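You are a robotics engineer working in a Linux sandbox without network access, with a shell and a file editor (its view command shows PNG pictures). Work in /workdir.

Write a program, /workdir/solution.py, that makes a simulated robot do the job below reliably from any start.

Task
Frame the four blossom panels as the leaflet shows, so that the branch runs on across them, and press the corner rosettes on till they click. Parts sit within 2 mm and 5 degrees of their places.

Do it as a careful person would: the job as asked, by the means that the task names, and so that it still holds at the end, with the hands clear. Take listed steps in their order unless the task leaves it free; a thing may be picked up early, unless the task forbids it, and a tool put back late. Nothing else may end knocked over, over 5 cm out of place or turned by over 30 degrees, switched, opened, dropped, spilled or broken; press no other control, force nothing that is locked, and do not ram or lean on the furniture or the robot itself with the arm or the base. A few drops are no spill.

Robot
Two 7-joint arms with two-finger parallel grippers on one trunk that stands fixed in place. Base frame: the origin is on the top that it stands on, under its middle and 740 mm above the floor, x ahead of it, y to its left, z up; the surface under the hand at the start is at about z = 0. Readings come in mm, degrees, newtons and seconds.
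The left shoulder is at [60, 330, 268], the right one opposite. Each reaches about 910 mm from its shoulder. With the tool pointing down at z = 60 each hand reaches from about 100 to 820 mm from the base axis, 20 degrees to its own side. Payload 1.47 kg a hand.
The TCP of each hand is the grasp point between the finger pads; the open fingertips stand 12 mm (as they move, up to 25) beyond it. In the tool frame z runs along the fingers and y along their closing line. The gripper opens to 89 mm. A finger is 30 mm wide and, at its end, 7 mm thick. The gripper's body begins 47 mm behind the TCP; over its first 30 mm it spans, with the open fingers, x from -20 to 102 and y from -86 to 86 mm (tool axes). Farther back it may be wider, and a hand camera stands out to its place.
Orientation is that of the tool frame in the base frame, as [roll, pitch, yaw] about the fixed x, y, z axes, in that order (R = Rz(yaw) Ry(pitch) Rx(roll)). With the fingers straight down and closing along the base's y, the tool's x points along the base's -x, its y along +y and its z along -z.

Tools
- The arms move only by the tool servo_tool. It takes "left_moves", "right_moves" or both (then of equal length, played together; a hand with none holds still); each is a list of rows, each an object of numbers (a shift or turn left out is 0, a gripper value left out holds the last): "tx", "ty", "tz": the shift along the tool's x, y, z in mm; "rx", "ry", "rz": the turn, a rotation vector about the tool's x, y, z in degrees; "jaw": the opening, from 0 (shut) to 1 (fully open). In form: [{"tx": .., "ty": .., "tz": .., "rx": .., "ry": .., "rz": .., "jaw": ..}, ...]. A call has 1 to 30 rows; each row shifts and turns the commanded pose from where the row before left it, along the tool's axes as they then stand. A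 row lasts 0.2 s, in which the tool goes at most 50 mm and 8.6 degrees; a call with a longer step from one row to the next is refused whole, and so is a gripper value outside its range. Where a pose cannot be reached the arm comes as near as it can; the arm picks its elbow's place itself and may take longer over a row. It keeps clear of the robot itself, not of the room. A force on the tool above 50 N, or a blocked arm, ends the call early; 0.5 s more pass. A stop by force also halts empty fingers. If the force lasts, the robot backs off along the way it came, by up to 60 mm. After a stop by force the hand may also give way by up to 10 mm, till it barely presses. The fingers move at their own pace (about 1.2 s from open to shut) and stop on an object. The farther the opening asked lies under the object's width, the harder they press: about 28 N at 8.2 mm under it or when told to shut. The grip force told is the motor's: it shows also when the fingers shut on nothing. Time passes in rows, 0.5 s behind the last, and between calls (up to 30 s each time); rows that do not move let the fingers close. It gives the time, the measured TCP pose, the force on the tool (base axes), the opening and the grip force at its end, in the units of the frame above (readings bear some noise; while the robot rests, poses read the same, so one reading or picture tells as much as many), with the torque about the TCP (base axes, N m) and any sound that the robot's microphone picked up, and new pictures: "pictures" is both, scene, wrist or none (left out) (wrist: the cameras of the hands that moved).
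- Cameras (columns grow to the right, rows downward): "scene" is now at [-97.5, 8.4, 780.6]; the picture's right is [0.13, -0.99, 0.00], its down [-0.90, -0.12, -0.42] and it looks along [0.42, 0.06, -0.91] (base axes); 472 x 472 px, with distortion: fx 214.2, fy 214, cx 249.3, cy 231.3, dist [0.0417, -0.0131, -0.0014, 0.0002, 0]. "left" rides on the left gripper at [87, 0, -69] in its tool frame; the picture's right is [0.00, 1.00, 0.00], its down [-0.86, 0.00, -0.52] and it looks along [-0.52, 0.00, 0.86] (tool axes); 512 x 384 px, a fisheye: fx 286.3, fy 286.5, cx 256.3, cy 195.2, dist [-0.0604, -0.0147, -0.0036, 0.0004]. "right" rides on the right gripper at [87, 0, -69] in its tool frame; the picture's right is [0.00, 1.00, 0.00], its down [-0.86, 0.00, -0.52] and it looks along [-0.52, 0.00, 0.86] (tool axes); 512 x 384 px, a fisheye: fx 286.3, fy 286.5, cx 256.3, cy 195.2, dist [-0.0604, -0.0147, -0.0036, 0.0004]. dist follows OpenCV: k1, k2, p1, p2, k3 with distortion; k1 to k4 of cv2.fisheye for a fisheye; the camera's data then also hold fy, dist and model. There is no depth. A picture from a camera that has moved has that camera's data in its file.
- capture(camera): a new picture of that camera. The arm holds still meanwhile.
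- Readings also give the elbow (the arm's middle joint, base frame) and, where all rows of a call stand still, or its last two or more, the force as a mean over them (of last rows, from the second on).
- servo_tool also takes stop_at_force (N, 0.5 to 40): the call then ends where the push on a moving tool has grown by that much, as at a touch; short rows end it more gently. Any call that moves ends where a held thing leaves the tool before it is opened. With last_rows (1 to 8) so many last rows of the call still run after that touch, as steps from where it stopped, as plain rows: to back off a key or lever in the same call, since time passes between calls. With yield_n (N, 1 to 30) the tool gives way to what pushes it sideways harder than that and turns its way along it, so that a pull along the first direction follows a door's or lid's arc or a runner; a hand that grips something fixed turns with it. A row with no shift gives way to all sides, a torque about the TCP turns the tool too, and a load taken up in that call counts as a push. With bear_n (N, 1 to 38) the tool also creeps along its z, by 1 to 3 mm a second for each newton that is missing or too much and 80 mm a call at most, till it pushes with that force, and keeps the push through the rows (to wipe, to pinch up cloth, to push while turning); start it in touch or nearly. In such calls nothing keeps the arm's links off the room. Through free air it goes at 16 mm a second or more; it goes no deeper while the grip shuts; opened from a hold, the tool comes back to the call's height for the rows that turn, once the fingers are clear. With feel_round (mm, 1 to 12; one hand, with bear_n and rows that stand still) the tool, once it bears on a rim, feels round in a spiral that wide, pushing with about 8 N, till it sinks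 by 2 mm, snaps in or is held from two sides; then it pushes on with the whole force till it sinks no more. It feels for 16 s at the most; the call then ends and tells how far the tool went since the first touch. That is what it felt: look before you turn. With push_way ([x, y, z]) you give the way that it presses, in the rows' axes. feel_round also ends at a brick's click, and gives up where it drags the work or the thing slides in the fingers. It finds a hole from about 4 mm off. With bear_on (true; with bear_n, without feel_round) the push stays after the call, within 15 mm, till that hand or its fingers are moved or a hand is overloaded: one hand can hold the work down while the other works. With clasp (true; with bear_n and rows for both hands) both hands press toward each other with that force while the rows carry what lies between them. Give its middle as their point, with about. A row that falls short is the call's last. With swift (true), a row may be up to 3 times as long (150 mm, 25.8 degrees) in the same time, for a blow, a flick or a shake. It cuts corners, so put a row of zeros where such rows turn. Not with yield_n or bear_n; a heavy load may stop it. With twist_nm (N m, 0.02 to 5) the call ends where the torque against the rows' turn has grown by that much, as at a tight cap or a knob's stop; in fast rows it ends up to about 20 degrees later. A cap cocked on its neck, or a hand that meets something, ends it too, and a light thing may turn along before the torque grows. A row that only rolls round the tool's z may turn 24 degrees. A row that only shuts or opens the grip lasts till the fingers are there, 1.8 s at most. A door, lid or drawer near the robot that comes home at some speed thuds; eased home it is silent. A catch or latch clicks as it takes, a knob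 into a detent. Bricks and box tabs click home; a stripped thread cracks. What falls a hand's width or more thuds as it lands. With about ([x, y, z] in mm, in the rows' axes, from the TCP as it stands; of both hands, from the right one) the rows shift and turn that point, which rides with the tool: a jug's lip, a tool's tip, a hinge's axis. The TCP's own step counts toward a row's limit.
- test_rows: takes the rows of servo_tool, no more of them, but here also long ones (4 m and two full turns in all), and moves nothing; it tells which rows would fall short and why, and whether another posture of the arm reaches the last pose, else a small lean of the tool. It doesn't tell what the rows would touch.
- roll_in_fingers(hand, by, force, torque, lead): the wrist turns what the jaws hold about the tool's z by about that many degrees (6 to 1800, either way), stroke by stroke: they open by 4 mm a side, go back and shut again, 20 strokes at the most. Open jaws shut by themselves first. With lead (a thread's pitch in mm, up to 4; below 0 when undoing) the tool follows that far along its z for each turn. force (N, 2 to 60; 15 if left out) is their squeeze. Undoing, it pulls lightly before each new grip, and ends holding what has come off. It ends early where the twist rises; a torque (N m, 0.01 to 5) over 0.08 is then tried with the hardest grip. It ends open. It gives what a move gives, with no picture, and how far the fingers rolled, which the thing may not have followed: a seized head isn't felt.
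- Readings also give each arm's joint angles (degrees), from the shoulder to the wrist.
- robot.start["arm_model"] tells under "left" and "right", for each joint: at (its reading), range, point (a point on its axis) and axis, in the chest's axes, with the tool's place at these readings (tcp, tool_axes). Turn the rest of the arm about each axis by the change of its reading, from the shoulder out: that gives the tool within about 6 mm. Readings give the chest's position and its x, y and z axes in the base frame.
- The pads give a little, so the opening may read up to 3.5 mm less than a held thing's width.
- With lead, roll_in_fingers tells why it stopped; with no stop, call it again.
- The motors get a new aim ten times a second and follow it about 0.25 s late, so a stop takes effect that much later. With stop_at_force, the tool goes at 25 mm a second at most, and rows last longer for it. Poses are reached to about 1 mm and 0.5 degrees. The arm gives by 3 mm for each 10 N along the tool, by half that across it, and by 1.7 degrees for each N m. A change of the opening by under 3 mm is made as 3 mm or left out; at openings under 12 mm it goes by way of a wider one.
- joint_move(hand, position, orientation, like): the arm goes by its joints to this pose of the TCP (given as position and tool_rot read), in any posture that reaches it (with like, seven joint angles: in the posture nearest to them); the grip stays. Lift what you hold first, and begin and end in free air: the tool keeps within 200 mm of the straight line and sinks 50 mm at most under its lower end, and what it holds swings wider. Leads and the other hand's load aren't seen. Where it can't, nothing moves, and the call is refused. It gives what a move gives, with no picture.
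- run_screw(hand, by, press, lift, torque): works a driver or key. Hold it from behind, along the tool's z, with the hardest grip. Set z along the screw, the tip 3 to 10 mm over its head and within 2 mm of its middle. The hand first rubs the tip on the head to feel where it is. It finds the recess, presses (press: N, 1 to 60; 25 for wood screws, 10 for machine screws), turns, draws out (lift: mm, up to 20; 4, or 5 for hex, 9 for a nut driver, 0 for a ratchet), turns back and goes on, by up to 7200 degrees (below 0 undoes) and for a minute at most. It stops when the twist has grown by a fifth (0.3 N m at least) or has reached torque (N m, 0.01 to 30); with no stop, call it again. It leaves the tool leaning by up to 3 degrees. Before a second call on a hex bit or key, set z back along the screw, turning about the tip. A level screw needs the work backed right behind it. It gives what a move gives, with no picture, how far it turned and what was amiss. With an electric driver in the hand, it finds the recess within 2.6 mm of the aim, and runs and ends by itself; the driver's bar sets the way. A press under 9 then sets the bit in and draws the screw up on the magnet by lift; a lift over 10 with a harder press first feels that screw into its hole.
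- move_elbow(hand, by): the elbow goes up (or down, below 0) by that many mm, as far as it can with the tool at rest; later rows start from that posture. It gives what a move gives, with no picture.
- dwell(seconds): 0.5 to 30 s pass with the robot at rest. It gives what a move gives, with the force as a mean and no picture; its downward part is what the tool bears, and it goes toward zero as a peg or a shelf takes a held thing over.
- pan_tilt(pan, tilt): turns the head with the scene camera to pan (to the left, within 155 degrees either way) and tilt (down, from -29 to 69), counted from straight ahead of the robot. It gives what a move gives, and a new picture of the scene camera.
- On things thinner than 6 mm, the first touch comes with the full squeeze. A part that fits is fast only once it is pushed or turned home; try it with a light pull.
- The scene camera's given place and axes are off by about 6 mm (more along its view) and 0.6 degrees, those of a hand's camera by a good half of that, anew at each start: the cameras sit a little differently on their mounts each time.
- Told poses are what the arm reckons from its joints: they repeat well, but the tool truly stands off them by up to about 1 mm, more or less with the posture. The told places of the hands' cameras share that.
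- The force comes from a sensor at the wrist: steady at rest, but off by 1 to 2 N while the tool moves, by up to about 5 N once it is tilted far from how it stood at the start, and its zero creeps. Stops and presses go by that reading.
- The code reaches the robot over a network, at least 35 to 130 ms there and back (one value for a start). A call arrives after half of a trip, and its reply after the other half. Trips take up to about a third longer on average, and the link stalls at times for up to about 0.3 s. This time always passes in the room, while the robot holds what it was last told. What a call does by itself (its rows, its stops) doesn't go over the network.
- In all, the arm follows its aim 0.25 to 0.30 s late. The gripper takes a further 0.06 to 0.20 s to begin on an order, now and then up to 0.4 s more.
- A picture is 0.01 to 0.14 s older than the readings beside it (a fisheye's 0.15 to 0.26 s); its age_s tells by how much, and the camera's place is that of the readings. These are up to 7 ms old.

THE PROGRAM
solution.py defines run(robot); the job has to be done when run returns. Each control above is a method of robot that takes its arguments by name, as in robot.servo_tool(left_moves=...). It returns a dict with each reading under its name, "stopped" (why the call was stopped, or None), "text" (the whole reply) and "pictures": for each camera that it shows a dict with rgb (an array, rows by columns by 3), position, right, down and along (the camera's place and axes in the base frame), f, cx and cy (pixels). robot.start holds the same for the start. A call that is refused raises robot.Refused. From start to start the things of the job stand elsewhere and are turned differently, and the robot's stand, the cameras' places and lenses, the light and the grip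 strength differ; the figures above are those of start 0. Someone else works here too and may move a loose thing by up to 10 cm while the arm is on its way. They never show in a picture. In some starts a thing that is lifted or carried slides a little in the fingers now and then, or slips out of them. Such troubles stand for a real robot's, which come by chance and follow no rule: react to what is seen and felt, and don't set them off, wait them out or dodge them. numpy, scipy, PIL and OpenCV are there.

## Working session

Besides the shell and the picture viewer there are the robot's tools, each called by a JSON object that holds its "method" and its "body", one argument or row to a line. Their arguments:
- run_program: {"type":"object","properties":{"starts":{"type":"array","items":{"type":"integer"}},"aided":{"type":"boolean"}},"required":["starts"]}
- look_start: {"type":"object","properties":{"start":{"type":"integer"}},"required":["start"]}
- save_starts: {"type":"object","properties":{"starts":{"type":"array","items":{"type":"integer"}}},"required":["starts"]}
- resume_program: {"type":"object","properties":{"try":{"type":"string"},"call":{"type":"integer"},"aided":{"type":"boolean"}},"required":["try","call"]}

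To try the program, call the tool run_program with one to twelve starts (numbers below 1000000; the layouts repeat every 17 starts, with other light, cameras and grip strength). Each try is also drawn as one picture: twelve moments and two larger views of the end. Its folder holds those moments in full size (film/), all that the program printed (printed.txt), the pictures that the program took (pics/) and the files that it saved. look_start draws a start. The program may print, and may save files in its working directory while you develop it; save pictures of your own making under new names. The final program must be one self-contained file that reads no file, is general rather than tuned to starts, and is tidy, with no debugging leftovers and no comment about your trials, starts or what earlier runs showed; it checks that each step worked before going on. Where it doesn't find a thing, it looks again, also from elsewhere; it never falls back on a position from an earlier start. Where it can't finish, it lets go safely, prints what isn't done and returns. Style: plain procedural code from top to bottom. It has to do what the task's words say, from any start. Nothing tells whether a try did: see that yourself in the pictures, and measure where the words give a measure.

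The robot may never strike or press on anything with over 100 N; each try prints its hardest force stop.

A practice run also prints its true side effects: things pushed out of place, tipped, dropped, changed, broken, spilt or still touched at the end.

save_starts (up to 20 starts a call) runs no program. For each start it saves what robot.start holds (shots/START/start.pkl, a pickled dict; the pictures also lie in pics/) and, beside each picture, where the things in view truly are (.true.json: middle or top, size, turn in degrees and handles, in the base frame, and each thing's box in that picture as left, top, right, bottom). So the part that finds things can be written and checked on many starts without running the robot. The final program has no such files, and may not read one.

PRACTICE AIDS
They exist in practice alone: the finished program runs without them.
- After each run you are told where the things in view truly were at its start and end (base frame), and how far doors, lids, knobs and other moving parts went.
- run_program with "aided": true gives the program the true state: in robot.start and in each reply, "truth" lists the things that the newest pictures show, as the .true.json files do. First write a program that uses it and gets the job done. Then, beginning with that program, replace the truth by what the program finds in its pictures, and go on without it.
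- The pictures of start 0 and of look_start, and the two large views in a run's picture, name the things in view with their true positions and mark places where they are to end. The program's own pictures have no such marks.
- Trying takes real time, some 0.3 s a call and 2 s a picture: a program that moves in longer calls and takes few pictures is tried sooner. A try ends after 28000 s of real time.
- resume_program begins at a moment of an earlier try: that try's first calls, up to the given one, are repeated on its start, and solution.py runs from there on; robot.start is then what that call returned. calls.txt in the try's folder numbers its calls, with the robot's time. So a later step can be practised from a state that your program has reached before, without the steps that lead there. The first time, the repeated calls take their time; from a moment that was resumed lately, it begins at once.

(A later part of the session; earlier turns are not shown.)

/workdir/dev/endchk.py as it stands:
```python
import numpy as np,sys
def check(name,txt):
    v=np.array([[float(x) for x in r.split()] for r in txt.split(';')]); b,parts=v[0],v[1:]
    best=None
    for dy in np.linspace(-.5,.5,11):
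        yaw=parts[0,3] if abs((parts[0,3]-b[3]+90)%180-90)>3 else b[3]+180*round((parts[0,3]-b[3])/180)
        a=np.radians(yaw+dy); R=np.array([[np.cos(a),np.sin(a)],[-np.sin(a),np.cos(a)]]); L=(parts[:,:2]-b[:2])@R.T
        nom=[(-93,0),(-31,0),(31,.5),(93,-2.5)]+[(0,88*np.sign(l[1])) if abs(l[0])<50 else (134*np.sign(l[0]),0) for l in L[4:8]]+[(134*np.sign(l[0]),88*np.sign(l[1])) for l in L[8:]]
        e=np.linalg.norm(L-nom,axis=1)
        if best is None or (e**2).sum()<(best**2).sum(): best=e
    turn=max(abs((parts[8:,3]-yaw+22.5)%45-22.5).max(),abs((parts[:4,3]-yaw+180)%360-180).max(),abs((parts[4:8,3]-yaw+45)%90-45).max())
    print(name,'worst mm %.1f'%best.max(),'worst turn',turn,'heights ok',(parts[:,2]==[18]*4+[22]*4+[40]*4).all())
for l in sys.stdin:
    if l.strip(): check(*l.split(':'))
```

```bash
cd /workdir && python3 dev/endchk.py <<'E'
306:265 79 20 -93;270 172 18 -93;267 109 18 -93;263 48 18 -93;257 -13 18 -93;353 74 22 -93;258 -55 22 177;177 84 22 -93;272 213 22 -3;346 -60 40 42;184 217 40 -93;359 208 40 133;170 -51 40 87
307:330 149 20 -90;329 242 18 -90;330 180 18 -90;331 119 18 -90;328 56 18 -90;418 149 22 -90;329 284 22 0;241 149 22 -90;330 15 22 0;241 283 40 -90;417 284 40 -89;242 15 40 45;418 16 40 90
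308:341 109 20 26;425 150 18 -154;369 123 18 -154;314 95 18 -154;256 71 18 -154;380 30 22 26;462 168 22 -64;302 188 22 26;220 50 22 116;259 -29 40 -154;182 130 40 -19;423 247 40 116;500 89 40 117
309:330 -14 20 -14;240 8 18 -14;301 -7 18 -14;361 -21 18 -14;420 -39 18 -14;309 -100 22 -14;200 17 22 -104;352 71 22 166;461 -47 22 -104;179 -68 40 -148;481 39 40 122;221 103 40 -14;440 -132 40 -60
310:284 -48 20 0;191 -48 18 -1;254 -48 18 0;316 -48 18 0;377 -51 18 0;285 40 22 0;418 -49 22 -90;284 -136 22 -1;150 -47 22 -90;419 39 40 -45;149 -135 40 0;417 -137 40 179;151 41 40 136
311:364 199 20 -175;457 208 18 -174;395 202 18 -175;334 196 18 -175;272 193 18 -175;357 287 22 5;498 212 22 -85;373 111 22 5;231 187 22 -85;239 99 40 139;506 124 40 7;490 299 40 95;223 274 40 -82
312:394 244 20 -2;301 247 18 -2;364 246 18 -2;426 244 18 -2;487 238 18 -2;398 333 22 -2;529 239 22 -92;392 156 22 -2;260 248 22 -92;258 161 40 89;264 337 40 -5;531 328 40 43;525 152 40 -46
313:236 -114 20 153;153 -73 18 -27;209 -101 18 -27;264 -128 18 -27;318 -159 18 -27;276 -36 22 -27;355 -176 22 -117;196 -193 22 -27;116 -53 22 63;156 25 40 108;316 -253 40 108;395 -97 40 63;77 -132 40 64
314:340 -44 20 -88;338 49 18 -88;339 -13 18 -89;341 -75 18 -88;339 -137 18 -88;252 -47 22 92;344 -178 22 -178;428 -42 22 91;336 90 22 -178;256 -180 40 -43;424 92 40 135;248 88 40 92;432 -176 40 -133
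315:336 271 20 91;334 364 18 -89;335 302 18 -89;337 241 18 -89;335 178 18 -89;425 272 22 -89;338 137 22 1;248 270 22 91;333 405 22 -179;246 403 40 1;422 407 40 136;426 139 40 45;251 135 40 -134
316:449 139 20 -140;520 199 18 -140;473 159 18 -140;427 118 18 -140;377 81 18 -140;393 207 22 40;552 226 22 131;507 72 22 40;347 52 22 -50;494 293 40 176;290 119 40 175;608 159 40 131;404 -15 40 130
317:330 -33 20 -92;334 60 18 -92;331 -3 18 -92;329 -64 18 -92;324 -126 18 -92;242 -29 22 88;325 -167 22 -3;418 -37 22 88;335 101 22 178;423 97 40 134;248 104 40 177;237 -164 40 179;413 -171 40 42
E
for d in runs/083_* runs/084_*; do echo "== $d: $(cat $d/printed.txt | tr '\n' '|')"; done
for d in runs/083_* runs/084_*; do echo "$d clicks: $(grep -ci click $d/calls.txt)"; done | head -30; cmp solution.py runs/084_start317/solution.py && echo same
```

```text
306 worst mm 1.0 worst turn 1.0 heights ok True
307 worst mm 1.1 worst turn 1.0 heights ok True
308 worst mm 0.6 worst turn 1.0 heights ok True
309 worst mm 1.4 worst turn 1.0 heights ok True
310 worst mm 1.0 worst turn 1.0 heights ok True
311 worst mm 1.2 worst turn 3.0 heights ok True
312 worst mm 1.5 worst turn 3.0 heights ok True
313 worst mm 1.2 worst turn 1.0 heights ok True
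314 worst mm 1.1 worst turn 2.0 heights ok True
315 worst mm 1.1 worst turn 1.0 heights ok True
316 worst mm 1.4 worst turn 1.0 heights ok True
317 worst mm 1.0 worst turn 1.0 heights ok True
== runs/083_start294: Trouble: the panel has slipped out of the fingers|
== runs/083_start295: 
== runs/083_start296: 
== runs/083_start297: Trouble: the fingers missed the panel|
== runs/083_start298: 
== runs/083_start299: 
== runs/083_start300: Trouble: stopped in row 11 (right hand): the held thing left the tool; the commanded pose is now the measured one|
== runs/083_start301: 
== runs/083_start302: Trouble: stopped in row 12 (right hand): the held thing left the tool; the commanded pose is now the measured one|
== runs/083_start303: 
== runs/083_start304: 
== runs/083_start305: 
== runs/084_start306: 
== runs/084_start307: 
== runs/084_start308: 
== runs/084_start309: 
== runs/084_start310: Trouble: the panel does not lie in its seat|
== runs/084_start311: Trouble: the long is not where it was|Trouble: the fingers missed the rosette|
== runs/084_start312: Trouble: the fingers met something above the long|
== runs/084_start313: Trouble: the panel does not lie in its seat|Trouble: stopped in row 15 (left hand): the held thing left the tool; the commanded pose is now the measured one|
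== runs/084_start314: Trouble: stopped in row 5 (left hand): the held thing left the tool; the commanded pose is now the measured one|Trouble: stopped in row 5 (left hand): the held thing left the tool; the commanded pose is now the measured one|
== runs/084_start315: 
== runs/084_start316: Trouble: stopped in row 25 (right hand): the held thing left the tool; the commanded pose is now the measured one|Trouble: stopped in row 4 (left hand): the held thing left the tool; the commanded pose is now the measured one|Trouble: the panel is not where it was|Trouble: the rosette has slipped out of the fingers|
== runs/084_start317: 
runs/083_start294 clicks: 0
runs/083_start295 clicks: 0
runs/083_start296 clicks: 0
runs/083_start297 clicks: 0
runs/083_start298 clicks: 0
runs/083_start299 clicks: 0
runs/083_start300 clicks: 0
runs/083_start301 clicks: 0
runs/083_start302 clicks: 0
runs/083_start303 clicks: 0
runs/083_start304 clicks: 0
runs/083_start305 clicks: 0
runs/084_start306 clicks: 0
runs/084_start307 clicks: 0
runs/084_start308 clicks: 0
runs/084_start309 clicks: 0
runs/084_start310 clicks: 0
runs/084_start311 clicks: 0
runs/084_start312 clicks: 0
runs/084_start313 clicks: 0
runs/084_start314 clicks: 0
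runs/084_start315 clicks: 0
runs/084_start316 clicks: 0
runs/084_start317 clicks: 0
same
```

View /workdir/runs/084_start316/film.png

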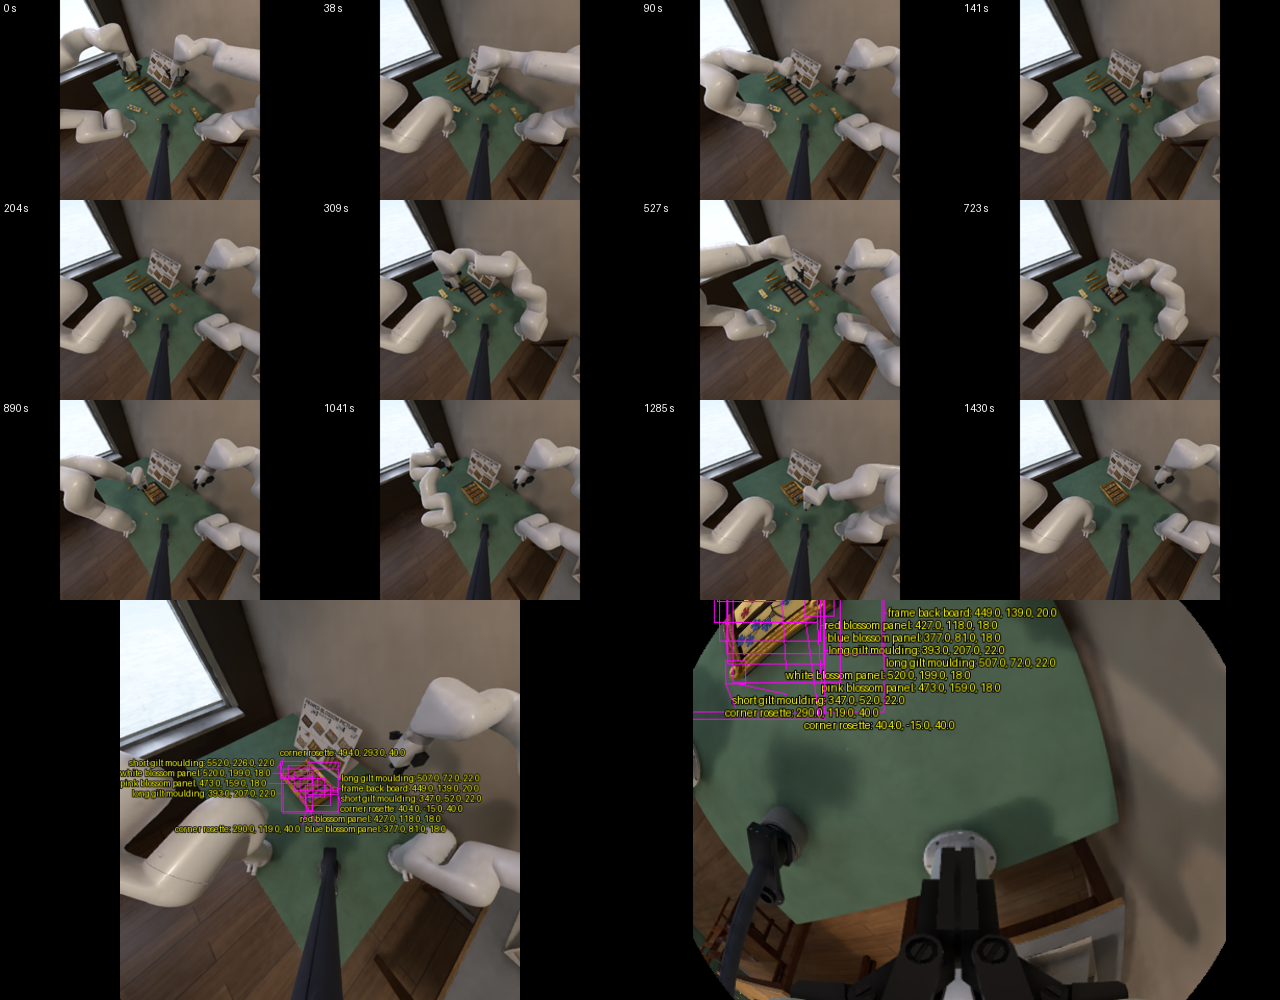

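```bash
cd /workdir && grep -n -i "click\|Not done" solution.py; echo; sed -n '/^def press_again/,$p' solution.py | head -190; head -5 runs/084_start317/calls.txt; grep -l "Not done" runs/083_*/printed.txt runs/084_*/printed.txt; grep -n "truth\|open(\|pickle\|imread\|imwrite" solution.py
```

```text
284:                           astray=False, fallen=False, clicked=False, rest=(0, 0), misses=0)
1679:def press_till_click(hand, forces):
1680:    """Presses down with each of these forces in turn, but no more once it clicks. Tells whether it did."""
1689:    """Presses a rosette till it clicks, in another way each time. Tells whether it did."""
1693:        clicked = press_till_click(hand, forces)
1698:        if clicked:
1724:        part.clicked = press_on(seat)
1916:    """Presses once more those rosettes that have not clicked, now that all the others hold the frame down."""
1919:            rosette.clicked = rosette.clicked or press_on(rosette.seat)
1925:        print("Not done: the table is not to be seen, so nothing was touched.")
1948:        print(f"Not done: {COUNT[kind] - len(seated(kind))} of {COUNT[kind]} {kind} parts are not in place.")
1949:    if not all(rosette.clicked for rosette in seated("rosette")):
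1950:        print("Not done: a rosette sits on its peg but has not clicked.")

def press_again():
    """Presses once more those rosettes that have not clicked, now that all the others hold the frame down."""
    for rosette in seated("rosette"):
        with suppress(Trouble, now.robot.Refused):
            rosette.clicked = rosette.clicked or press_on(rosette.seat)


def run(robot):
    set_up(robot)
    if not find_room():
        print("Not done: the table is not to be seen, so nothing was touched.")
        return
    troubles, known = 0, False
    for _ in range(MOST_STEPS):
        if not unfinished() or troubles > MOST_TROUBLES:
            break
        try:
            if known:
                advance(unfinished()[0])
                known = not strays()
            else:
                take_stock(troubles)
                known = True
        except (Trouble, robot.Refused) as trouble:
            print("Trouble:", trouble)
            troubles, known = troubles + 1, False
    if not unfinished():
        press_again()
    with suppress(Trouble, robot.Refused):
        free_hands()
        for hand in HANDS:
            park(hand)
    for kind in unfinished():
        print(f"Not done: {COUNT[kind] - len(seated(kind))} of {COUNT[kind]} {kind} parts are not in place.")
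    if not all(rosette.clicked for rosette in seated("rosette")):
        print("Not done: a rosette sits on its peg but has not clicked.")
1 0.2 s test_rows
2 1.0 s servo_tool
3 7.7 s servo_tool
4 8.7 s servo_tool
5 10.3 s joint_move
1412:def ways_into_the_open(part):
1434:    for (cost, shift), hand, lean, yaw in product(ways_into_the_open(part), HANDS, leans, range(0, 360, 30)):
```

```bash
cd /workdir && sed -n 1676,1728p solution.py && python3 -c "import ast;ast.parse(open('solution.py').read());print('parses')"
```

```text
    return quality > 0.4 and (sideways < 2 and upward < 3.2 if part.kind == "panel" else sideways < 4.5 and upward < 13)


def press_till_click(hand, forces):
    """Presses down with each of these forces in turn, but no more once it clicks. Tells whether it did."""
    for force in forces:
        lower(hand, 43, force)
        if "snap" in (now.read.get("heard") or ""):
            return True
    return False


def press_on(seat):
    """Presses a rosette till it clicks, in another way each time. Tells whether it did."""
    options = plan_presses(carried(now.board.pose, (*seat[:2, 3], ROSETTE_TOP)))
    for forces in ((18, 25, 33), (25, 40), (40,)):
        hand, (tool,) = poise(options)
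        clicked = press_till_click(hand, forces)
        proud = tool_pose(hand)[2, 3] - tool[2, 3]
        rise_to(hand, tool[2, 3] + 40)
        if abs(proud) > 3.5:
            raise Trouble("the rosette is not on its peg")
        if clicked:
            return True
        options = [(cost + 5 * (other == hand and abs(path[0][2, 2] - tool[2, 2]) < 0.01), other, path)
                   for cost, other, path in options]
    return False


def bed_down(seat):
    """Feels whether a moulding is right down. One that hangs on a corner lap is stroked to and fro, then outward."""
    over_top = now.board.pose @ raised(seat, 28)
    hand, (tool,) = poise(plan_presses(over_top[:3, 3]))
    arm, outward = now.arms[hand], np.sign(seat[:2, 1] @ seat[:2, 3])
    lower(hand, 24, 6)
    for stroke in ((14, 0, 0), (-26, 0, 0), (12, 0, 0), (0, 9 * outward, 0)):
        if lowest_fingertip(tool_pose(hand), 0) > FRAME_TOP + 2.5:
            bear_down(hand, 10, rows_for(arm.aim, line(arm.aim, pose(*over_top[:3, :3] @ stroke) @ arm.aim, 1.5)))
    proud = lowest_fingertip(tool_pose(hand), 0) - FRAME_TOP
    rise_to(hand, tool[2, 3] + 40)
    arm.aim = tool_pose(hand)
    if proud > 2.5:
        raise Trouble("the moulding is not right down")


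def finish(part, seat, views):
    """Makes sure that a part which has been let go is home in this seat."""
    if part.kind == "rosette":
        part.clicked = press_on(seat)
    elif not lies_in_seat(part, seat, views):
        raise Trouble(f"the {part.kind} does not lie in its seat")
    elif part.kind != "panel":
        bed_down(seat)
parses
```

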